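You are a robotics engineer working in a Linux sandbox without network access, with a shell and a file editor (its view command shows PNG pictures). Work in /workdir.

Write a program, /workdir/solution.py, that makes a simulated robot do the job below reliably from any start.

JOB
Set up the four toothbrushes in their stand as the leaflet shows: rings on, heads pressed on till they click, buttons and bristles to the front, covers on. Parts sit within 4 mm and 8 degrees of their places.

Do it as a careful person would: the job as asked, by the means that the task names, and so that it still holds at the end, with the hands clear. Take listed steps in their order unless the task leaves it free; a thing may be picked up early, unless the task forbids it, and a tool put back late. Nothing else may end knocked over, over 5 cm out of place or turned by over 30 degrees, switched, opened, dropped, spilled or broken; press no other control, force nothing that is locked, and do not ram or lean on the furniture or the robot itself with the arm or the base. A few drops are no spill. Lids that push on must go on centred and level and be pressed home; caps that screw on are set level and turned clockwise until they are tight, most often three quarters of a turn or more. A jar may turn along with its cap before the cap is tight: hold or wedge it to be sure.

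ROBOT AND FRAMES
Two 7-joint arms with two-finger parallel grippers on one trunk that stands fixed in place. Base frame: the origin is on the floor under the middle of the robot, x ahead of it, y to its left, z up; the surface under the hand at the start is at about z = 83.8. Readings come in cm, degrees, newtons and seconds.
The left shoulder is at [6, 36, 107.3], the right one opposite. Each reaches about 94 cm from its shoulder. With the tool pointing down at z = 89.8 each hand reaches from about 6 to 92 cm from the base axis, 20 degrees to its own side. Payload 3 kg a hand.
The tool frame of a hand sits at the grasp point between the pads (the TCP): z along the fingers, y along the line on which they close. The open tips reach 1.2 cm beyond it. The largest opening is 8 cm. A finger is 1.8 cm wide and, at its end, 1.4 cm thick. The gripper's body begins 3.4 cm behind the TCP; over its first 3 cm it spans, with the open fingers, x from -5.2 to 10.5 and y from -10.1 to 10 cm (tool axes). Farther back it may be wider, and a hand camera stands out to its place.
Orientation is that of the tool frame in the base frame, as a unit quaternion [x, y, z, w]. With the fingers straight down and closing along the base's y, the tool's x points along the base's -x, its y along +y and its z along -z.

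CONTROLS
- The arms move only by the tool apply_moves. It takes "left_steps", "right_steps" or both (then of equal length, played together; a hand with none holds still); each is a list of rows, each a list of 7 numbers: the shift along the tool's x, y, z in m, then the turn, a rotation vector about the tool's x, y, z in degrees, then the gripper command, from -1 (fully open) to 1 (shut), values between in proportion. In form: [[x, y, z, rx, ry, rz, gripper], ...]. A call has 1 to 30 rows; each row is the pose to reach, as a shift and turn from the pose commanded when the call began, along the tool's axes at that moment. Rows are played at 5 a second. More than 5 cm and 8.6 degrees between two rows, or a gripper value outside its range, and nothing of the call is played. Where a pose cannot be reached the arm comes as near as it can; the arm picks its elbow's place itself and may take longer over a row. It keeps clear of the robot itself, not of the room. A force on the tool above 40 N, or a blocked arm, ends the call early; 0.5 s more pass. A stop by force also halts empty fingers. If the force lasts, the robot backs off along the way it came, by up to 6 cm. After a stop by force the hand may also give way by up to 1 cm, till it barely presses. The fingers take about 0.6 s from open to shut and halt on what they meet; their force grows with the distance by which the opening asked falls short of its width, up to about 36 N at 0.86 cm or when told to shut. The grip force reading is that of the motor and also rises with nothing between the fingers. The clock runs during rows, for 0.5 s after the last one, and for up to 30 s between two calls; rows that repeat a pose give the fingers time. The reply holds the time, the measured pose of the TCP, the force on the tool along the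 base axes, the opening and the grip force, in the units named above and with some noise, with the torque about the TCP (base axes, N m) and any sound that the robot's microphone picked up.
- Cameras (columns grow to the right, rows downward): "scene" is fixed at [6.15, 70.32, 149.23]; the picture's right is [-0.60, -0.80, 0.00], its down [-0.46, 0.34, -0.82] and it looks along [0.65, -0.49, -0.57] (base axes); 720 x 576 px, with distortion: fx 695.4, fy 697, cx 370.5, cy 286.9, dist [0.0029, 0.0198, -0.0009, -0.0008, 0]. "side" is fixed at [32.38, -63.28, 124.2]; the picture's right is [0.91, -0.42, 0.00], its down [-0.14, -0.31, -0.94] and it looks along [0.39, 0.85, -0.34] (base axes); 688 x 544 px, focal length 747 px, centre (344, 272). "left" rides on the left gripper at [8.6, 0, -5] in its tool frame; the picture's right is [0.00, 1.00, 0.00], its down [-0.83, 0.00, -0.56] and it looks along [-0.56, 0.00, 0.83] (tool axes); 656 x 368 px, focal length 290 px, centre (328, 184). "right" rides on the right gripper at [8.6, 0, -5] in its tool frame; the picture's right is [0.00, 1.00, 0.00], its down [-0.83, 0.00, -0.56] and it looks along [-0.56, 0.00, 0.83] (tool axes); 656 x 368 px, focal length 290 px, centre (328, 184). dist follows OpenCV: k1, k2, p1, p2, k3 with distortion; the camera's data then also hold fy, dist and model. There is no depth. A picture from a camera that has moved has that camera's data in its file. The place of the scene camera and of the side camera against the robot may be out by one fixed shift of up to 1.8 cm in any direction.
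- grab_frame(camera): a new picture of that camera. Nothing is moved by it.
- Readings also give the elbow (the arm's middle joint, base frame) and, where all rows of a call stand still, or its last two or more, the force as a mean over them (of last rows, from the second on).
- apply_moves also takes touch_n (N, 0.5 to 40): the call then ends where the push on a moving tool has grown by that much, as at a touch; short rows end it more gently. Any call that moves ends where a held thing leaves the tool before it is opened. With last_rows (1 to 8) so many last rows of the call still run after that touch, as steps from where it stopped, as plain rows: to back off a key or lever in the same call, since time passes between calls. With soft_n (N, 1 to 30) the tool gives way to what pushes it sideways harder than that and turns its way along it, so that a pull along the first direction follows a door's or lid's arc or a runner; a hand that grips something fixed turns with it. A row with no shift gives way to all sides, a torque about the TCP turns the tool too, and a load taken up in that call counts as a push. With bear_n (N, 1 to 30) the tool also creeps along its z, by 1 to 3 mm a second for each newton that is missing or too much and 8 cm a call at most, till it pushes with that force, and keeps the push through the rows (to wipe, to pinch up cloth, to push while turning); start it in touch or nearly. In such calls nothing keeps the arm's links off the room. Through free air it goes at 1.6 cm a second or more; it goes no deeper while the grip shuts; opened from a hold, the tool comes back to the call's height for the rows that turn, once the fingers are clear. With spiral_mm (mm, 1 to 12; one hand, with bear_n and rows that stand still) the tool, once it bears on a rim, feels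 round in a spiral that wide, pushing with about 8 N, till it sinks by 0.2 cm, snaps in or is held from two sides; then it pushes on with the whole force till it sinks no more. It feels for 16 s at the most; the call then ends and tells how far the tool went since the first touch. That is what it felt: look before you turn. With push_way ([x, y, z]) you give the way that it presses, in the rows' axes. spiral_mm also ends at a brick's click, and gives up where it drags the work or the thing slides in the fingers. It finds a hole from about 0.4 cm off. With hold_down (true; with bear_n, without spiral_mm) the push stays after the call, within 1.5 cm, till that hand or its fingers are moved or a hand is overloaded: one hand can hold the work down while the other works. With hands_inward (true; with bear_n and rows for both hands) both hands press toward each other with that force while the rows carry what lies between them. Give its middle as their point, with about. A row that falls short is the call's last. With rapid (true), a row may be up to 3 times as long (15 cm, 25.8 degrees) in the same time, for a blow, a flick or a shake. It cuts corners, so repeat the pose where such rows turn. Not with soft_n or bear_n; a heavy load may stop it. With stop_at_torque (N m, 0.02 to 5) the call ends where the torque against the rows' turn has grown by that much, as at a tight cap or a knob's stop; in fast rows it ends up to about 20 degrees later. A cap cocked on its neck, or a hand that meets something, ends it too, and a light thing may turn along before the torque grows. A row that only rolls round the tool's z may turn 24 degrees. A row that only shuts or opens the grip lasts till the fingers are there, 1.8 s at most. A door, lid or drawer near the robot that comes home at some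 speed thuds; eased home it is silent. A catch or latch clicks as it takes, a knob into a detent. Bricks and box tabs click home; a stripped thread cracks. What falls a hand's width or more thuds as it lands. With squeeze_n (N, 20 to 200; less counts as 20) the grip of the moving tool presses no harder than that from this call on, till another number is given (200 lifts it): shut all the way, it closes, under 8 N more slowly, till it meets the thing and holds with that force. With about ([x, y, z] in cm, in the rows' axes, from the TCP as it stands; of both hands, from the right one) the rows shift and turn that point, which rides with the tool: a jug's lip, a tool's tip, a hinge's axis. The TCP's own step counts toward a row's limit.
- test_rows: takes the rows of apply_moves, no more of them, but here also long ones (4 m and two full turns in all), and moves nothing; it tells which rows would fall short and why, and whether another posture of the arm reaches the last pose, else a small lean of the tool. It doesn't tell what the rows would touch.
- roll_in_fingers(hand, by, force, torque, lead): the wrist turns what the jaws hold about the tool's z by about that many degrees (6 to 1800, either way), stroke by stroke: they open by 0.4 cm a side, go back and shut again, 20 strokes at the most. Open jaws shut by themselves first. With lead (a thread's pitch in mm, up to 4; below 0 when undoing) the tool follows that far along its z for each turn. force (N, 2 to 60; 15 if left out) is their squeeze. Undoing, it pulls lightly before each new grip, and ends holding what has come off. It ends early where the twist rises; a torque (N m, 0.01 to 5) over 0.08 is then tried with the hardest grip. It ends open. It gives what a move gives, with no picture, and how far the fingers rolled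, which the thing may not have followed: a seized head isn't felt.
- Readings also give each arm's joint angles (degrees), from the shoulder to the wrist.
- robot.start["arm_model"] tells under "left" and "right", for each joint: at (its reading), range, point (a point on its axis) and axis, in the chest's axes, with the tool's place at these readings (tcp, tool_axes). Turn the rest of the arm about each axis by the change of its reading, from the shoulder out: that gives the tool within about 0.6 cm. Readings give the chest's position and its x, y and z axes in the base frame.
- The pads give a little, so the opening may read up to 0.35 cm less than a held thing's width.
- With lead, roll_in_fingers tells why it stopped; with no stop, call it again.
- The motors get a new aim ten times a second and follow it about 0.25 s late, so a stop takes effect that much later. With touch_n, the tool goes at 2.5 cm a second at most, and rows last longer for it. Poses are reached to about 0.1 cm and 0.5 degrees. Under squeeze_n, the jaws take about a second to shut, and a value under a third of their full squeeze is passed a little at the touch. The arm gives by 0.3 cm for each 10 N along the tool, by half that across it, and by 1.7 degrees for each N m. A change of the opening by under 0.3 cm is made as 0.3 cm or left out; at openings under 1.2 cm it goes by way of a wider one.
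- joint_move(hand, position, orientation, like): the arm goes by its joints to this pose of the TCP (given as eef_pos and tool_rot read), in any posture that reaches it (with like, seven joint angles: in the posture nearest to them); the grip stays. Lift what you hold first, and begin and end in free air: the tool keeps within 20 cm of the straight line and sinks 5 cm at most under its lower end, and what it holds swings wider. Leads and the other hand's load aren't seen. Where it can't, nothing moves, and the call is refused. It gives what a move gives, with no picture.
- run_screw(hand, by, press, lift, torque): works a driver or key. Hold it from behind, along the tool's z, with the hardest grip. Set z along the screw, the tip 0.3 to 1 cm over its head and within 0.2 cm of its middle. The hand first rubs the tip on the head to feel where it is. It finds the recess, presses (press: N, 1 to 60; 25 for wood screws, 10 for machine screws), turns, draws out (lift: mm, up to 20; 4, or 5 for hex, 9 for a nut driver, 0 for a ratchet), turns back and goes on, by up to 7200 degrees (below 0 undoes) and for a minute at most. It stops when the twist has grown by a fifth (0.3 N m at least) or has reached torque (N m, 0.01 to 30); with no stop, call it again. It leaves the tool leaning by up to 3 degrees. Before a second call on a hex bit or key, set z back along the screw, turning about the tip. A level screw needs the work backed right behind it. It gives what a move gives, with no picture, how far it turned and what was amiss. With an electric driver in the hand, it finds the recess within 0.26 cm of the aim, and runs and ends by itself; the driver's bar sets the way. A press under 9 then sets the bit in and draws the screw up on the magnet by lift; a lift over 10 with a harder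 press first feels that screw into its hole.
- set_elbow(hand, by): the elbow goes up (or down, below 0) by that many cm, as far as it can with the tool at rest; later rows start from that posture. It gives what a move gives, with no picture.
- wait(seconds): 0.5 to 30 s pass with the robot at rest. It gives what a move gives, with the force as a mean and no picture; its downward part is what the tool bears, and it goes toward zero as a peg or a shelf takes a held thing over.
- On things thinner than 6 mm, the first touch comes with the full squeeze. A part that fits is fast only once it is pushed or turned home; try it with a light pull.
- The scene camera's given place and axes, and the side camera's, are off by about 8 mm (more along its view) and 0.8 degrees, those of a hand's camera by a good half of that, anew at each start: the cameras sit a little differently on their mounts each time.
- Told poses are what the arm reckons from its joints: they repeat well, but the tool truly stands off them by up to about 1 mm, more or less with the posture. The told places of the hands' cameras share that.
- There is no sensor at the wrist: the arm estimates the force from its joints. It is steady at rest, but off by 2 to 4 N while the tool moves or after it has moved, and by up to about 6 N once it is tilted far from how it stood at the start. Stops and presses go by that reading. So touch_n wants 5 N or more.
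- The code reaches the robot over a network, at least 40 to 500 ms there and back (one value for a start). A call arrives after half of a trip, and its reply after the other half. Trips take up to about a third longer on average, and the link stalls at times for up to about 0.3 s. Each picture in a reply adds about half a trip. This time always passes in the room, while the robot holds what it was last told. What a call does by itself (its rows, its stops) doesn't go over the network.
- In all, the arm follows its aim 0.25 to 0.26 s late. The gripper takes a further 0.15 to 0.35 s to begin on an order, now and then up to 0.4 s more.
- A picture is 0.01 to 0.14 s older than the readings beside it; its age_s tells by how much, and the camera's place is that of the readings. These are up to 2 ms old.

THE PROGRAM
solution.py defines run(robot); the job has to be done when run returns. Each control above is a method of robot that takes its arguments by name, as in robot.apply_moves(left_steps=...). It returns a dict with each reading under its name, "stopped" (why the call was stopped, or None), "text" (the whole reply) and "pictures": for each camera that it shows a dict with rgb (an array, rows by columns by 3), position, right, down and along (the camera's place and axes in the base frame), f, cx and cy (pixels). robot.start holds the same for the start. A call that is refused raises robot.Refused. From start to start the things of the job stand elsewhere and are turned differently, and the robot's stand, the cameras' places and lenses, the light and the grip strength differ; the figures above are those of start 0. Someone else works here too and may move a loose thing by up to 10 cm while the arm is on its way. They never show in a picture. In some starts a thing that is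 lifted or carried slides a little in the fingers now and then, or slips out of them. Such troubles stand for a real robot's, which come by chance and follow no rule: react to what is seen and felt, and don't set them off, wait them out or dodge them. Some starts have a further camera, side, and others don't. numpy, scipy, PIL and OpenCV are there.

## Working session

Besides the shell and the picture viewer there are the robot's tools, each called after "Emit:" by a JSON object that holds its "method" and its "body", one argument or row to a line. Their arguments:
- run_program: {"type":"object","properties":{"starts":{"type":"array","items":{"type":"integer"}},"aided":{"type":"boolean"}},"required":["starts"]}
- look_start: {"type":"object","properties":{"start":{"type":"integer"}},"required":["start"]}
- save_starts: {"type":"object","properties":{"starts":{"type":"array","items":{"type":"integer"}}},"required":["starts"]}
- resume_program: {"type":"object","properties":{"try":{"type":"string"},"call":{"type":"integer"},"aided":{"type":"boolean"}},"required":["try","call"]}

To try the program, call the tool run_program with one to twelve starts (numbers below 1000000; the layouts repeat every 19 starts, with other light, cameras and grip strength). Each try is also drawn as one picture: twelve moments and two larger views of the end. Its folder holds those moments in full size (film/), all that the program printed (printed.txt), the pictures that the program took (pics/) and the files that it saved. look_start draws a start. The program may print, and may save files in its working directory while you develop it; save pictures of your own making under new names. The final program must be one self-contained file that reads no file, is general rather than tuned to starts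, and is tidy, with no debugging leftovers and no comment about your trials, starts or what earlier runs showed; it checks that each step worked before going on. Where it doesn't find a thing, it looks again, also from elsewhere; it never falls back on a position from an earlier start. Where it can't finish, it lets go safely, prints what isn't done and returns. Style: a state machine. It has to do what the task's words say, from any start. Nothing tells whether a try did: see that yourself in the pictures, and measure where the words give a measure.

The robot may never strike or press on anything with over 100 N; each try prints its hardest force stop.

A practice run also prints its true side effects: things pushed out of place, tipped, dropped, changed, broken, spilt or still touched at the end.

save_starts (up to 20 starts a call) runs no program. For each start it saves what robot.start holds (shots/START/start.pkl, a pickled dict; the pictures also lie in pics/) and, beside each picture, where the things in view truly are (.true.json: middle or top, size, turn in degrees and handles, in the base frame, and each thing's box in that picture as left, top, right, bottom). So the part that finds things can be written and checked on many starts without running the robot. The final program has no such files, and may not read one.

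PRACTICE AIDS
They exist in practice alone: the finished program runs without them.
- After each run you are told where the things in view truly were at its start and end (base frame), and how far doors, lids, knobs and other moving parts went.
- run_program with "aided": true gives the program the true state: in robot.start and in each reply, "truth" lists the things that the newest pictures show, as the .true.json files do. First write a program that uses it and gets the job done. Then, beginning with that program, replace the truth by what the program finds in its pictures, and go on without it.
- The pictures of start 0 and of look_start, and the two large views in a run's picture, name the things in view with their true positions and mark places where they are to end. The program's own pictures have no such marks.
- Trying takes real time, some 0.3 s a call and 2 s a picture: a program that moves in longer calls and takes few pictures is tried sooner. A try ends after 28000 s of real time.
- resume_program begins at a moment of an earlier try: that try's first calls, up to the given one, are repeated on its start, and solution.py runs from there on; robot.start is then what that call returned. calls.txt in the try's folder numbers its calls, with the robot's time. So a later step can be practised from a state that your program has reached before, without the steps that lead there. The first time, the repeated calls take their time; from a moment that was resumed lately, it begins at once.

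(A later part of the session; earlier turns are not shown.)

Emit:
{"method": "run_program", "body": {
  "starts": [2,3,4,5,6,7,8,9,10,11,12,18],
  "aided": true
}}

```text
start 2: the program crashed; ended at 462 s after 191 calls; force stops 0; side effects: tb teal on the floor; picture: runs/016_start2/film.png
truly, at the start (base frame, cm): toothbrush stand middle [81.7, 15.9, 85.6], turned -80.0 degrees; teal toothbrush handle middle [85.4, 40.9, 92.0], turned -90.0 degrees; yellow marker ring middle [76.4, 47.6, 85.0], turned -90.0 degrees; blue brush cover middle [72.7, -2.1, 85.8], turned -93.0 degrees; black toothbrush handle middle [85.4, 54.1, 92.0], turned -90.0 degrees; red marker ring middle [74.8, 33.0, 85.0], turned -53.0 degrees; blue brush cover middle [72.4, -8.7, 85.8], turned -93.0 degrees; pink toothbrush handle middle [85.3, 34.3, 92.0], turned -90.0 degrees; green marker ring middle [76.4, 54.2, 85.0], turned -90.0 degrees; blue brush cover middle [72.0, -15.3, 85.8], turned -93.0 degrees; purple toothbrush handle middle [85.4, 47.5, 92.0], turned -90.0 degrees; orange marker ring middle [76.4, 41.0, 85.0], turned -90.0 degrees; blue brush cover middle [71.7, -21.9, 85.8], turned -93.0 degrees; white brush head middle [81.6, -2.6, 88.2], turned -93.0 degrees; white brush head middle [81.3, -9.2, 88.2], turned -53.0 degrees; white brush head middle [81.0, -15.7, 88.2], turned -123.0 degrees
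truly, at the end (base frame, cm): toothbrush stand middle [81.7, 15.9, 85.6], turned -80.0 degrees; teal toothbrush handle middle [-6.0, 73.9, 1.3], turned -99.0 degrees; yellow marker ring middle [76.4, 47.6, 85.0], turned -90.0 degrees; blue brush cover middle [72.7, -2.1, 85.8], turned -93.0 degrees; black toothbrush handle middle [81.3, 18.3, 92.1], turned -80.0 degrees; red marker ring middle [74.0, 34.5, 85.0], turned -67.0 degrees; blue brush cover middle [72.4, -8.7, 85.8], turned -93.0 degrees; pink toothbrush handle middle [82.2, 13.5, 92.1], turned -80.0 degrees; green marker ring middle [76.4, 54.2, 85.0], turned -90.0 degrees; blue brush cover middle [72.0, -15.3, 85.8], turned -93.0 degrees; purple toothbrush handle middle [83.0, 8.5, 92.1], turned -80.0 degrees; orange marker ring middle [76.4, 41.0, 85.0], turned -90.0 degrees; blue brush cover middle [71.7, -21.9, 85.8], turned -93.0 degrees; white brush head middle [81.6, -2.6, 88.2], turned -93.0 degrees; white brush head middle [81.3, -9.2, 88.2], turned -53.0 degrees; white brush head middle [81.0, -15.7, 88.2], turned -123.0 degrees
Setback: the teal handle slipped out of the fingers.
Not found so far: teal handle
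Setback: no handle that is still needed was found within reach.
Setback: the right arm didn't get through: None.
Setback: the right arm didn't get through: None.
Traceback (most recent call last):
  File "solution.py", line 1814, in run
    _run(_Robot(robot))
    ~~~~^^^^^^^^^^^^^^^
  File "solution.py", line 1713, in run
    Job(robot).run()
    ~~~~~~~~~~~~~~^^
  File "solution.py", line 1492, in run
    self.finish()
    ~~~~~~~~~~~^^
  File "solution.py", line 1707, in finish
    self.park(arm)
    ~~~~~~~~~^^^^^
  File "solution.py", line 1508, in park
    self.travel(arm, goal)
    ~~~~~~~~~~~^^^^^^^^^^^
  File "solution.py", line 1503, in travel
    arm.follow(path)
    ~~~~~~~~~~^^^^^^
  File "solution.py", line 990, in follow
    raise Setback(f"the {self.side} arm didn't get through: {stopped}")
<run_path>.Setback: the right arm didn't get through: None

start 3: the program ran to its end; ended at 633 s after 280 calls; force stops 0; side effects: none; picture: runs/016_start3/film.png
truly, at the start (base frame, cm): toothbrush stand middle [72.8, 11.8, 85.6], turned -101.0 degrees; teal toothbrush handle middle [72.0, 38.1, 92.0], turned -97.0 degrees; yellow marker ring middle [63.8, 45.8, 85.0], turned -97.0 degrees; blue brush cover middle [66.0, -7.7, 85.8], turned -96.0 degrees; black toothbrush handle middle [73.6, 51.2, 92.0], turned -97.0 degrees; red marker ring middle [62.2, 32.7, 85.0], turned -97.0 degrees; blue brush cover middle [65.2, -14.2, 85.8], turned -96.0 degrees; pink toothbrush handle middle [71.2, 31.6, 92.0], turned -97.0 degrees; green marker ring middle [64.6, 52.3, 85.0], turned -97.0 degrees; blue brush cover middle [64.5, -20.8, 85.8], turned -96.0 degrees; purple toothbrush handle middle [72.8, 44.7, 92.0], turned -97.0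 degrees; orange marker ring middle [61.5, 37.7, 85.0], turned 27.0 degrees; blue brush cover middle [61.9, -26.8, 85.8], turned -92.0 degrees; white brush head middle [74.8, -8.7, 88.2], turned -96.0 degrees; white brush head middle [74.1, -15.3, 88.2], turned -56.0 degrees; white brush head middle [73.4, -21.8, 88.2], turned -126.0 degrees
truly, at the end (base frame, cm): toothbrush stand middle [72.8, 11.8, 85.6], turned -101.0 degrees; teal toothbrush handle middle [74.2, 19.2, 92.1], turned -101.0 degrees; yellow marker ring middle [74.3, 19.2, 97.1], turned -122.0 degrees; blue brush cover middle [73.9, 19.2, 103.8], turned -99.0 degrees; black toothbrush handle middle [73.3, 14.4, 92.1], turned -100.0 degrees; red marker ring middle [73.3, 14.3, 97.1], turned -92.0 degrees; blue brush cover middle [72.0, 9.5, 103.8], turned -99.0 degrees; pink toothbrush handle middle [72.3, 9.4, 92.1], turned -100.0 degrees; green marker ring middle [72.3, 9.4, 97.1], turned -128.0 degrees; blue brush cover middle [73.0, 14.4, 103.8], turned -102.0 degrees; purple toothbrush handle middle [71.4, 4.5, 92.1], turned -100.0 degrees; orange marker ring middle [71.5, 4.4, 97.1], turned -48.0 degrees; blue brush cover middle [71.1, 4.4, 103.8], turned -13.0 degrees; white brush head middle [74.2, 19.2, 101.1], turned -100.0 degrees; white brush head middle [72.2, 9.4, 101.1], turned -102.0 degrees; white brush head middle [73.2, 14.4, 101.1], turned -103.0 degrees
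All four brushes are set up.

start 4: the program ran to its end; ended at 618 s after 275 calls; force stops 0; side effects: none; picture: runs/016_start4/film.png
truly, at the start (base frame, cm): toothbrush stand middle [72.8, 6.7, 85.6], turned -82.0 degrees; teal toothbrush handle middle [78.3, 31.2, 92.0], turned -98.0 degrees; yellow marker ring middle [70.3, 39.0, 85.0], turned -98.0 degrees; blue brush cover middle [72.6, -10.2, 85.8], turned 22.0 degrees; black toothbrush handle middle [80.1, 44.3, 92.0], turned -98.0 degrees; red marker ring middle [68.5, 25.9, 85.0], turned -98.0 degrees; blue brush cover middle [70.2, -17.2, 85.8], turned -93.0 degrees; pink toothbrush handle middle [77.4, 24.6, 92.0], turned -98.0 degrees; green marker ring middle [71.2, 45.5, 85.0], turned -98.0 degrees; blue brush cover middle [71.4, -25.8, 85.8], turned -103.0 degrees; purple toothbrush handle middle [79.2, 37.7, 92.0], turned -98.0 degrees; orange marker ring middle [69.4, 32.4, 85.0], turned -98.0 degrees; blue brush cover middle [69.5, -30.4, 85.8], turned -93.0 degrees; white brush head middle [79.5, -11.2, 88.2], turned -93.0 degrees; white brush head middle [79.2, -17.8, 88.2], turned -53.0 degrees; white brush head middle [78.8, -24.3, 88.2], turned -123.0 degrees
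truly, at the end (base frame, cm): toothbrush stand middle [72.8, 6.7, 85.6], turned -82.0 degrees; teal toothbrush handle middle [71.8, 14.2, 92.1], turned -82.0 degrees; yellow marker ring middle [71.7, 14.2, 97.1], turned -131.0 degrees; blue brush cover middle [72.1, 9.3, 103.8], turned 8.0 degrees; black toothbrush handle middle [72.5, 9.3, 92.1], turned -82.0 degrees; red marker ring middle [72.5, 9.3, 97.1], turned -107.0 degrees; blue brush cover middle [71.5, 14.2, 103.8], turned -85.0 degrees; pink toothbrush handle middle [73.1, 4.3, 92.1], turned -82.0 degrees; green marker ring middle [73.1, 4.2, 97.1], turned -130.0 degrees; blue brush cover middle [72.8, 4.2, 103.8], turned -79.0 degrees; purple toothbrush handle middle [73.7, -0.7, 92.1], turned -82.0 degrees; orange marker ring middle [73.7, -0.7, 97.1], turned -123.0 degrees; blue brush cover middle [73.4, -0.8, 103.8], turned -82.0 degrees; white brush head middle [73.7, -0.7, 101.1], turned -83.0 degrees; white brush head middle [71.7, 14.2, 101.1], turned -85.0 degrees; white brush head middle [73.1, 4.2, 101.1], turned -79.0 degrees
All four brushes are set up.

start 5: the program ran to its end; ended at 145 s after 55 calls; force stops 0; side effects: tb teal is still touched; picture: runs/016_start5/film.png
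truly, at the start (base frame, cm): toothbrush stand middle [75.7, 27.5, 85.6], turned -71.0 degrees; teal toothbrush handle middle [77.0, 51.6, 92.0], turned -98.0 degrees; yellow marker ring middle [69.0, 59.3, 85.0], turned -98.0 degrees; blue brush cover middle [70.6, 10.6, 85.8], turned -96.0 degrees; black toothbrush handle middle [78.8, 64.6, 92.0], turned -98.0 degrees; red marker ring middle [67.2, 46.2, 85.0], turned -98.0 degrees; blue brush cover middle [69.9, 4.0, 85.8], turned -96.0 degrees; pink toothbrush handle middle [76.2, 45.0, 92.0], turned -98.0 degrees; green marker ring middle [69.9, 65.8, 85.0], turned -98.0 degrees; blue brush cover middle [69.2, -2.6, 85.8], turned -96.0 degrees; purple toothbrush handle middle [77.9, 58.1, 92.0], turned -98.0 degrees; orange marker ring middle [68.1, 52.8, 85.0], turned -98.0 degrees; blue brush cover middle [68.5, -9.1, 85.8], turned -96.0 degrees; white brush head middle [79.5, 9.6, 88.2], turned -96.0 degrees; white brush head middle [78.8, 3.0, 88.2], turned -56.0 degrees; white brush head middle [78.1, -3.5, 88.2], turned -126.0 degrees
truly, at the end (base frame, cm): toothbrush stand middle [75.7, 27.5, 85.6], turned -71.0 degrees; teal toothbrush handle middle [46.5, 48.0, 104.3], turned -90.0 degrees; yellow marker ring middle [69.0, 59.3, 85.0], turned -98.0 degrees; blue brush cover middle [70.6, 10.6, 85.8], turned -96.0 degrees; black toothbrush handle middle [74.9, 29.8, 92.1], turned -72.0 degrees; red marker ring middle [67.2, 46.2, 85.0], turned -98.0 degrees; blue brush cover middle [69.9, 4.0, 85.8], turned -96.0 degrees; pink toothbrush handle middle [76.2, 45.0, 92.0], turned -98.0 degrees; green marker ring middle [69.9, 65.8, 85.0], turned -98.0 degrees; blue brush cover middle [69.2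, -2.6, 85.8], turned -96.0 degrees; purple toothbrush handle middle [77.9, 58.1, 92.0], turned -98.0 degrees; orange marker ring middle [68.1, 52.8, 85.0], turned -98.0 degrees; blue brush cover middle [68.5, -9.1, 85.8], turned -96.0 degrees; white brush head middle [79.5, 9.6, 88.2], turned -96.0 degrees; white brush head middle [78.8, 3.0, 88.2], turned -56.0 degrees; white brush head middle [78.1, -3.5, 88.2], turned -126.0 degrees
Setback: the left arm didn't get through: stopped in row 3 (left hand): the held thing left the tool; the commanded pose is now the measured one.
Not done (brushes counted from the left): handle 1, handle 3, handle 4, ring 1, ring 2, ring 3, ring 4, head 1, head 2, head 3, head 4, cover 1, cover 2, cover 3, cover 4.

start 6: the program crashed; ended at 576 s after 267 calls; force stops 0; side effects: tb cover is still touched; picture: runs/016_start6/film.png
truly, at the start (base frame, cm): toothbrush stand middle [77.0, 7.3, 85.6], turned -112.0 degrees; teal toothbrush handle middle [81.0, 31.1, 92.0], turned -92.0 degrees; yellow marker ring middle [72.3, 38.0, 85.0], turned -92.0 degrees; blue brush cover middle [73.4, -10.0, 85.8], turned -94.0 degrees; black toothbrush handle middle [81.5, 44.3, 92.0], turned -92.0 degrees; red marker ring middle [71.8, 24.8, 85.0], turned -92.0 degrees; blue brush cover middle [73.0, -16.6, 85.8], turned -94.0 degrees; pink toothbrush handle middle [80.8, 24.5, 92.0], turned -92.0 degrees; green marker ring middle [70.7, 43.3, 85.0], turned -34.0 degrees; blue brush cover middle [72.5, -23.2, 85.8], turned -94.0 degrees; purple toothbrush handle middle [81.3, 37.7, 92.0], turned -92.0 degrees; orange marker ring middle [72.0, 31.4, 85.0], turned -92.0 degrees; blue brush cover middle [72.1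, -29.8, 85.8], turned -94.0 degrees; white brush head middle [82.3, -10.6, 88.2], turned -94.0 degrees; white brush head middle [81.9, -17.3, 88.2], turned -54.0 degrees; white brush head middle [81.4, -23.8, 88.2], turned -124.0 degrees
truly, at the end (base frame, cm): toothbrush stand middle [77.0, 7.3, 85.6], turned -112.0 degrees; teal toothbrush handle middle [79.8, 14.3, 92.1], turned -111.0 degrees; yellow marker ring middle [79.8, 14.3, 97.1], turned -90.0 degrees; blue brush cover middle [68.9, 7.2, 85.0], turned 179.0 degrees; black toothbrush handle middle [77.9, 9.8, 92.1], turned -112.0 degrees; red marker ring middle [77.8, 9.8, 97.1], turned -100.0 degrees; blue brush cover middle [77.6, 9.8, 103.8], turned -114.0 degrees; pink toothbrush handle middle [76.1, 5.1, 92.1], turned -112.0 degrees; green marker ring middle [76.1, 5.1, 97.1], turned -96.0 degrees; blue brush cover middle [75.8, 3.3, 109.0], turned -109.0 degrees; purple toothbrush handle middle [74.2, 0.4, 92.1], turned -111.0 degrees; orange marker ring middle [74.1, 0.4, 97.1], turned -110.0 degrees; blue brush cover middle [72.1, -29.8, 85.8], turned -94.0 degrees; white brush head middle [79.7, 14.3, 101.1], turned -109.0 degrees; white brush head middle [76.0, 5.1, 101.1], turned -111.0 degrees; white brush head middle [77.8, 9.8, 101.1], turned -113.0 degrees
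Setback: the right arm didn't get through: None.
Traceback (most recent call last):
  File "solution.py", line 1814, in run
    _run(_Robot(robot))
    ~~~~^^^^^^^^^^^^^^^
  File "solution.py", line 1713, in run
    Job(robot).run()
    ~~~~~~~~~~~~~~^^
  File "solution.py", line 1492, in run
    self.finish()
    ~~~~~~~~~~~^^
  File "solution.py", line 1707, in finish
    self.park(arm)
    ~~~~~~~~~^^^^^
  File "solution.py", line 1508, in park
    self.travel(arm, goal)
    ~~~~~~~~~~~^^^^^^^^^^^
  File "solution.py", line 1503, in travel
    arm.follow(path)
    ~~~~~~~~~~^^^^^^
  File "solution.py", line 990, in follow
    raise Setback(f"the {self.side} arm didn't get through: {stopped}")
<run_path>.Setback: the right arm didn't get through: None

start 7: the program ran to its end; ended at 669 s after 304 calls; force stops 0; side effects: none; picture: runs/016_start7/film.png
truly, at the start (base frame, cm): toothbrush stand middle [74.7, 5.2, 85.6], turned -87.0 degrees; teal toothbrush handle middle [71.9, 30.4, 92.0], turned -85.0 degrees; yellow marker ring middle [62.3, 36.2, 85.0], turned -85.0 degrees; blue brush cover middle [63.0, -13.7, 85.8], turned -90.0 degrees; black toothbrush handle middle [70.6, 43.6, 92.0], turned -85.0 degrees; red marker ring middle [63.5, 23.0, 85.0], turned -85.0 degrees; blue brush cover middle [61.4, -18.5, 85.8], turned 78.0 degrees; pink toothbrush handle middle [72.5, 23.9, 92.0], turned -85.0 degrees; green marker ring middle [61.7, 42.7, 85.0], turned -85.0 degrees; blue brush cover middle [63.1, -26.9, 85.8], turned -90.0 degrees; purple toothbrush handle middle [71.2, 37.0, 92.0], turned -85.0 degrees; orange marker ring middle [62.9, 29.6, 85.0], turned -85.0 degrees; blue brush cover middle [63.1, -33.5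, 85.8], turned -90.0 degrees; white brush head middle [72.0, -13.7, 88.2], turned -90.0 degrees; white brush head middle [72.0, -20.4, 88.2], turned -50.0 degrees; white brush head middle [72.0, -26.9, 88.2], turned -120.0 degrees
truly, at the end (base frame, cm): toothbrush stand middle [74.7, 5.2, 85.6], turned -87.0 degrees; teal toothbrush handle middle [74.4, 12.7, 92.1], turned -87.0 degrees; yellow marker ring middle [74.4, 12.7, 97.1], turned -104.0 degrees; blue brush cover middle [74.0, 12.6, 103.8], turned -168.0 degrees; black toothbrush handle middle [74.6, 7.8, 92.1], turned -86.0 degrees; red marker ring middle [74.6, 7.7, 97.1], turned -100.0 degrees; blue brush cover middle [74.3, 7.8, 103.8], turned 92.0 degrees; pink toothbrush handle middle [74.9, 2.7, 92.1], turned -87.0 degrees; green marker ring middle [74.9, 2.7, 97.1], turned -127.0 degrees; blue brush cover middle [74.6, 2.7, 103.8], turned -178.0 degrees; purple toothbrush handle middle [75.2, -2.3, 92.1], turned -87.0 degrees; orange marker ring middle [75.2, -2.3, 97.1], turned -61.0 degrees; blue brush cover middle [74.9, -2.3, 103.8], turned -86.0 degrees; white brush head middle [74.3, 12.7, 101.1], turned -76.0 degrees; white brush head middle [74.8, 2.7, 101.1], turned -86.0 degrees; white brush head middle [74.5, 7.8, 101.1], turned -88.0 degrees
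All four brushes are set up.

start 8: the program ran to its end; ended at 634 s after 285 calls; force stops 0; side effects: none; picture: runs/016_start8/film.png
truly, at the start (base frame, cm): toothbrush stand middle [73.4, 16.2, 85.6], turned -69.0 degrees; teal toothbrush handle middle [77.0, 39.7, 92.0], turned -95.0 degrees; yellow marker ring middle [68.7, 47.1, 85.0], turned -95.0 degrees; blue brush cover middle [68.3, -3.1, 85.8], turned -86.0 degrees; black toothbrush handle middle [78.2, 52.8, 92.0], turned -95.0 degrees; red marker ring middle [67.4, 34.0, 85.0], turned -95.0 degrees; blue brush cover middle [68.7, -9.7, 85.8], turned -86.0 degrees; pink toothbrush handle middle [76.4, 33.1, 92.0], turned -95.0 degrees; green marker ring middle [69.3, 53.7, 85.0], turned -95.0 degrees; blue brush cover middle [69.2, -16.3, 85.8], turned -86.0 degrees; purple toothbrush handle middle [77.6, 46.2, 92.0], turned -95.0 degrees; orange marker ring middle [68.0, 40.5, 85.0], turned -95.0 degrees; blue brush cover middle [69.7, -22.9, 85.8], turned -86.0 degrees; white brush head middle [77.2, -2.5, 88.2], turned -86.0 degrees; white brush head middle [77.7, -9.1, 88.2], turned -46.0 degrees; white brush head middle [78.1, -15.6, 88.2], turned -116.0 degrees
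truly, at the end (base frame, cm): toothbrush stand middle [73.4, 16.2, 85.6], turned -69.0 degrees; teal toothbrush handle middle [70.8, 23.3, 92.1], turned -69.0 degrees; yellow marker ring middle [70.8, 23.3, 97.1], turned -120.0 degrees; blue brush cover middle [72.2, 18.5, 103.8], turned -70.0 degrees; black toothbrush handle middle [72.5, 18.6, 92.1], turned -70.0 degrees; red marker ring middle [72.5, 18.6, 97.1], turned -94.0 degrees; blue brush cover middle [74.1, 13.6, 103.8], turned -69.0 degrees; pink toothbrush handle middle [74.4, 13.8, 92.1], turned -69.0 degrees; green marker ring middle [74.3, 13.8, 97.1], turned -125.0 degrees; blue brush cover middle [70.5, 23.2, 103.8], turned -69.0 degrees; purple toothbrush handle middle [76.1, 9.2, 92.1], turned -69.0 degrees; orange marker ring middle [76.1, 9.2, 97.1], turned -116.0 degrees; blue brush cover middle [75.9, 9.1, 103.8], turned -161.0 degrees; white brush head middle [76.0, 9.2, 101.1], turned -70.0 degrees; white brush head middle [72.4, 18.6, 101.1], turned -70.0 degrees; white brush head middle [74.3, 13.8, 101.1], turned -69.0 degrees
All four brushes are set up.

start 9: the program ran to its end; ended at 594 s after 279 calls; force stops 0; side effects: none; picture: runs/016_start9/film.png
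truly, at the start (base frame, cm): toothbrush stand middle [73.9, 5.1, 85.6], turned 2.0 degrees; teal toothbrush handle middle [76.9, 30.7, 92.0], turned -88.0 degrees; yellow marker ring middle [67.7, 37.1, 85.0], turned -88.0 degrees; blue brush cover middle [69.5, -13.3, 85.8], turned -85.0 degrees; black toothbrush handle middle [76.6, 43.9, 92.0], turned -88.0 degrees; red marker ring middle [68.1, 23.9, 85.0], turned -88.0 degrees; blue brush cover middle [70.1, -19.9, 85.8], turned -85.0 degrees; pink toothbrush handle middle [77.1, 24.1, 92.0], turned -88.0 degrees; green marker ring middle [67.6, 43.7, 85.0], turned -88.0 degrees; blue brush cover middle [70.0, -28.5, 85.8], turned 101.0 degrees; purple toothbrush handle middle [76.7, 37.3, 92.0], turned -88.0 degrees; orange marker ring middle [67.9, 30.5, 85.0], turned -88.0 degrees; blue brush cover middle [71.3, -33.0, 85.8], turned -85.0 degrees; white brush head middle [78.3, -12.5, 88.2], turned -85.0 degrees; white brush head middle [79.0, -19.1, 88.2], turned -45.0 degrees; white brush head middle [79.6, -25.6, 88.2], turned -115.0 degrees
truly, at the end (base frame, cm): toothbrush stand middle [73.9, 5.1, 85.6], turned 2.0 degrees; teal toothbrush handle middle [66.4, 4.8, 92.1], turned 2.0 degrees; yellow marker ring middle [66.4, 4.7, 97.1], turned -114.0 degrees; blue brush cover middle [81.3, 5.1, 103.8], turned -85.0 degrees; black toothbrush handle middle [71.4, 4.9, 92.1], turned 1.0 degrees; red marker ring middle [71.5, 4.9, 97.1], turned -112.0 degrees; blue brush cover middle [71.4, 4.6, 103.8], turned -88.0 degrees; pink toothbrush handle middle [76.4, 5.2, 92.1], turned 5.0 degrees; green marker ring middle [76.5, 5.2, 97.1], turned -121.0 degrees; blue brush cover middle [66.3, 4.4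, 103.8], turned -2.0 degrees; purple toothbrush handle middle [81.4, 5.4, 92.1], turned 0.0 degrees; orange marker ring middle [81.5, 5.4, 97.1], turned -137.0 degrees; blue brush cover middle [76.3, 4.9, 103.8], turned 174.0 degrees; white brush head middle [81.4, 5.3, 101.1], turned 2.0 degrees; white brush head middle [76.4, 5.1, 101.1], turned -3.0 degrees; white brush head middle [71.4, 4.9, 101.1], turned 4.0 degrees
All four brushes are set up.

start 10: the program ran to its end; ended at 673 s after 281 calls; force stops 0; side effects: none; picture: runs/016_start10/film.png
truly, at the start (base frame, cm): toothbrush stand middle [78.1, 11.6, 85.6], turned -98.0 degrees; teal toothbrush handle middle [76.1, 35.4, 92.0], turned -90.0 degrees; yellow marker ring middle [67.1, 42.0, 85.0], turned -90.0 degrees; blue brush cover middle [68.3, -4.8, 85.8], turned -92.0 degrees; black toothbrush handle middle [76.1, 48.6, 92.0], turned -90.0 degrees; red marker ring middle [67.9, 27.0, 85.0], turned 150.0 degrees; blue brush cover middle [68.1, -11.4, 85.8], turned -92.0 degrees; pink toothbrush handle middle [76.1, 28.8, 92.0], turned -90.0 degrees; green marker ring middle [66.7, 50.5, 85.0], turned 48.0 degrees; blue brush cover middle [67.8, -18.0, 85.8], turned -92.0 degrees; purple toothbrush handle middle [76.1, 42.0, 92.0], turned -90.0 degrees; orange marker ring middle [67.1, 35.4, 85.0], turned -90.0 degrees; blue brush cover middle [67.6, -24.6, 85.8], turned -92.0 degrees; white brush head middle [77.2, -5.1, 88.2], turned -92.0 degrees; white brush head middle [77.0, -11.8, 88.2], turned -52.0 degrees; white brush head middle [76.7, -18.3, 88.2], turned -122.0 degrees
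truly, at the end (base frame, cm): toothbrush stand middle [78.1, 11.6, 85.6], turned -98.0 degrees; teal toothbrush handle middle [79.1, 19.0, 92.1], turned -97.0 degrees; yellow marker ring middle [79.1, 19.0, 97.1], turned -108.0 degrees; blue brush cover middle [78.7, 19.1, 103.8], turned -90.0 degrees; black toothbrush handle middle [78.5, 14.1, 92.1], turned -97.0 degrees; red marker ring middle [78.5, 14.1, 97.1], turned -163.0 degrees; blue brush cover middle [77.4, 9.2, 103.8], turned -99.0 degrees; pink toothbrush handle middle [77.7, 9.1, 92.1], turned -98.0 degrees; green marker ring middle [77.7, 9.1, 97.1], turned 96.0 degrees; blue brush cover middle [78.2, 14.2, 103.8], turned -98.0 degrees; purple toothbrush handle middle [77.1, 4.2, 92.1], turned -98.0 degrees; orange marker ring middle [77.1, 4.2, 97.1], turned -103.0 degrees; blue brush cover middle [76.9, 4.2, 103.8], turned 170.0 degrees; white brush head middle [79.0, 19.0, 101.1], turned -91.0 degrees; white brush head middle [77.6, 9.1, 101.1], turned -100.0 degrees; white brush head middle [78.4, 14.1, 101.1], turned -99.0 degrees
All four brushes are set up.

start 11: the program ran to its end; ended at 575 s after 266 calls; force stops 0; side effects: none; picture: runs/016_start11/film.png
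truly, at the start (base frame, cm): toothbrush stand middle [73.8, 26.5, 85.6], turned -98.0 degrees; teal toothbrush handle middle [79.7, 49.8, 92.0], turned -93.0 degrees; yellow marker ring middle [71.1, 56.9, 85.0], turned -93.0 degrees; blue brush cover middle [69.4, 7.7, 85.8], turned -94.0 degrees; black toothbrush handle middle [80.4, 63.0, 92.0], turned -93.0 degrees; red marker ring middle [68.8, 42.1, 85.0], turned -107.0 degrees; blue brush cover middle [68.9, 1.1, 85.8], turned -94.0 degrees; pink toothbrush handle middle [79.3, 43.2, 92.0], turned -93.0 degrees; green marker ring middle [71.4, 63.5, 85.0], turned -93.0 degrees; blue brush cover middle [68.4, -5.5, 85.8], turned -94.0 degrees; purple toothbrush handle middle [80.1, 56.4, 92.0], turned -93.0 degrees; orange marker ring middle [70.7, 50.3, 85.0], turned -93.0 degrees; blue brush cover middle [68.0, -12.1, 85.8], turned -94.0 degrees; white brush head middle [78.3, 7.0, 88.2], turned -94.0 degrees; white brush head middle [77.8, 0.4, 88.2], turned -54.0 degrees; white brush head middle [77.4, -6.1, 88.2], turned -124.0 degrees
truly, at the end (base frame, cm): toothbrush stand middle [73.8, 26.5, 85.6], turned -98.0 degrees; teal toothbrush handle middle [74.9, 34.0, 92.1], turned -97.0 degrees; yellow marker ring middle [74.8, 34.0, 97.1], turned -125.0 degrees; blue brush cover middle [73.3, 24.1, 103.8], turned -95.0 degrees; black toothbrush handle middle [74.2, 29.1, 92.1], turned -98.0 degrees; red marker ring middle [74.3, 29.1, 97.1], turned 176.0 degrees; blue brush cover middle [73.8, 29.1, 103.8], turned -105.0 degrees; pink toothbrush handle middle [73.6, 24.0, 92.1], turned -97.0 degrees; green marker ring middle [73.6, 24.0, 97.1], turned -125.0 degrees; blue brush cover middle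 [74.4, 34.0, 103.8], turned -99.0 degrees; purple toothbrush handle middle [72.9, 19.1, 92.1], turned -98.0 degrees; orange marker ring middle [72.9, 19.1, 97.1], turned -114.0 degrees; blue brush cover middle [72.6, 19.2, 103.8], turned -98.0 degrees; white brush head middle [73.5, 24.0, 101.1], turned -96.0 degrees; white brush head middle [74.8, 34.0, 101.1], turned -99.0 degrees; white brush head middle [72.8, 19.1, 101.1], turned -97.0 degrees
All four brushes are set up.

start 12: the program ran to its end; ended at 201 s after 79 calls; force stops 0; side effects: tb teal is still touched; picture: runs/016_start12/film.png
truly, at the start (base frame, cm): toothbrush stand middle [74.6, 21.4, 85.6], turned -60.0 degrees; teal toothbrush handle middle [76.5, 50.1, 92.0], turned -87.0 degrees; yellow marker ring middle [67.2, 56.1, 85.0], turned -87.0 degrees; blue brush cover middle [70.6, 3.3, 85.8], turned -93.0 degrees; black toothbrush handle middle [75.8, 63.2, 92.0], turned -87.0 degrees; red marker ring middle [67.9, 43.0, 85.0], turned -87.0 degrees; blue brush cover middle [70.2, -3.3, 85.8], turned -93.0 degrees; pink toothbrush handle middle [76.9, 43.5, 92.0], turned -87.0 degrees; green marker ring middle [66.2, 60.6, 85.0], turned 110.0 degrees; blue brush cover middle [67.8, -11.2, 85.8], turned -55.0 degrees; purple toothbrush handle middle [76.2, 56.7, 92.0], turned -87.0 degrees; orange marker ring middle [65.7, 48.7, 85.0], turned -16.0 degrees; blue brush cover middle [68.0, -18.2, 85.8], turned 133.0 degrees; white brush head middle [79.5, 2.8, 88.2], turned -93.0 degrees; white brush head middle [79.2, -3.9, 88.2], turned -53.0 degrees; white brush head middle [78.8, -10.3, 88.2], turned -123.0 degrees
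truly, at the end (base frame, cm): toothbrush stand middle [74.6, 21.4, 85.6], turned -60.0 degrees; teal toothbrush handle middle [48.2, 48.0, 104.3], turned -88.0 degrees; yellow marker ring middle [67.2, 56.1, 85.0], turned -87.0 degrees; blue brush cover middle [70.6, 3.3, 85.8], turned -93.0 degrees; black toothbrush handle middle [73.4, 23.6, 92.1], turned -59.0 degrees; red marker ring middle [67.9, 43.0, 85.0], turned -87.0 degrees; blue brush cover middle [70.2, -3.3, 85.8], turned -93.0 degrees; pink toothbrush handle middle [75.9, 19.3, 92.1], turned -59.0 degrees; green marker ring middle [66.2, 60.6, 85.0], turned 110.0 degrees; blue brush cover middle [67.8, -11.2, 85.8], turned -55.0 degrees; purple toothbrush handle middle [78.5, 15.0, 92.1], turned -59.0 degrees; orange marker ring middle [65.7, 48.7, 85.0], turned -16.0 degrees; blue brush cover middle [68.0, -18.2, 85.8], turned 133.0 degrees; white brush head middle [79.5, 2.8, 88.2], turned -93.0 degrees; white brush head middle [79.2, -3.9, 88.2], turned -53.0 degrees; white brush head middle [78.8, -10.3, 88.2], turned -123.0 degrees
Setback: the left arm didn't get through: stopped in row 3 (left hand): the held thing left the tool; the commanded pose is now the measured one.
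Not done (brushes counted from the left): handle 1, ring 1, ring 2, ring 3, ring 4, head 1, head 2, head 3, head 4, cover 1, cover 2, cover 3, cover 4.

start 18: the program ran to its end; ended at 267 s after 119 calls; force stops 0; side effects: tb ring is still touched; picture: runs/016_start18/film.png
truly, at the start (base frame, cm): toothbrush stand middle [83.3, 6.0, 85.6], turned -82.0 degrees; teal toothbrush handle middle [82.2, 30.9, 92.0], turned -93.0 degrees; yellow marker ring middle [73.6, 38.0, 85.0], turned -93.0 degrees; blue brush cover middle [75.5, -10.8, 85.8], turned -89.0 degrees; black toothbrush handle middle [82.9, 44.0, 92.0], turned -93.0 degrees; red marker ring middle [72.8, 24.8, 85.0], turned -93.0 degrees; blue brush cover middle [75.6, -17.4, 85.8], turned -89.0 degrees; pink toothbrush handle middle [81.8, 24.3, 92.0], turned -93.0 degrees; green marker ring middle [73.9, 44.6, 85.0], turned -93.0 degrees; blue brush cover middle [75.7, -24.0, 85.8], turned -89.0 degrees; purple toothbrush handle middle [82.5, 37.5, 92.0], turned -93.0 degrees; orange marker ring middle [73.2, 31.4, 85.0], turned -93.0 degrees; blue brush cover middle [74.0, -29.0, 85.8], turned -6.0 degrees; white brush head middle [84.5, -10.7, 88.2], turned -89.0 degrees; white brush head middle [84.5, -17.4, 88.2], turned -49.0 degrees; white brush head middle [84.6, -23.9, 88.2], turned -119.0 degrees
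truly, at the end (base frame, cm): toothbrush stand middle [83.3, 6.0, 85.6], turned -82.0 degrees; teal toothbrush handle middle [82.2, 13.4, 92.1], turned -82.0 degrees; yellow marker ring middle [73.6, 38.0, 85.0], turned -93.0 degrees; blue brush cover middle [75.5, -10.8, 85.8], turned -89.0 degrees; black toothbrush handle middle [83.0, 8.5, 92.1], turned -82.0 degrees; red marker ring middle [72.8, 24.8, 85.0], turned -93.0 degrees; blue brush cover middle [75.6, -17.4, 85.8], turned -89.0 degrees; pink toothbrush handle middle [83.7, 3.5, 92.1], turned -82.0 degrees; green marker ring middle [47.4, 48.0, 110.8], turned -74.0 degrees; blue brush cover middle [75.7, -24.0, 85.8], turned -89.0 degrees; purple toothbrush handle middle [84.4, -1.4, 92.1], turned -82.0 degrees; orange marker ring middle [84.4, -1.4, 97.1], turned -144.0 degrees; blue brush cover middle [74.0, -29.0, 85.8], turned -6.0 degrees; white brush head middle [84.5, -10.7, 88.2], turned -89.0 degrees; white brush head middle [84.5, -17.4, 88.2], turned -49.0 degrees; white brush head middle [84.6, -23.9, 88.2], turned -119.0 degrees
Setback: the green ring can't be brought over its place.
Not done (brushes counted from the left): ring 1, ring 2, ring 3, head 1, head 2, head 3, head 4, cover 1, cover 2, cover 3, cover 4.
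```

```bash
cd /workdir && ls && wc -l src/*.py
```

```text
dev
pics
runs
shots
solution.py
src
start0
view
  101 src/00_head.py
  197 src/10_shapes.py
  387 src/20_vision.py
  194 src/25_finding.py
  143 src/30_arm.py
  348 src/40_room.py
   82 src/45_stock.py
  261 src/50_job.py
 1713 total
```

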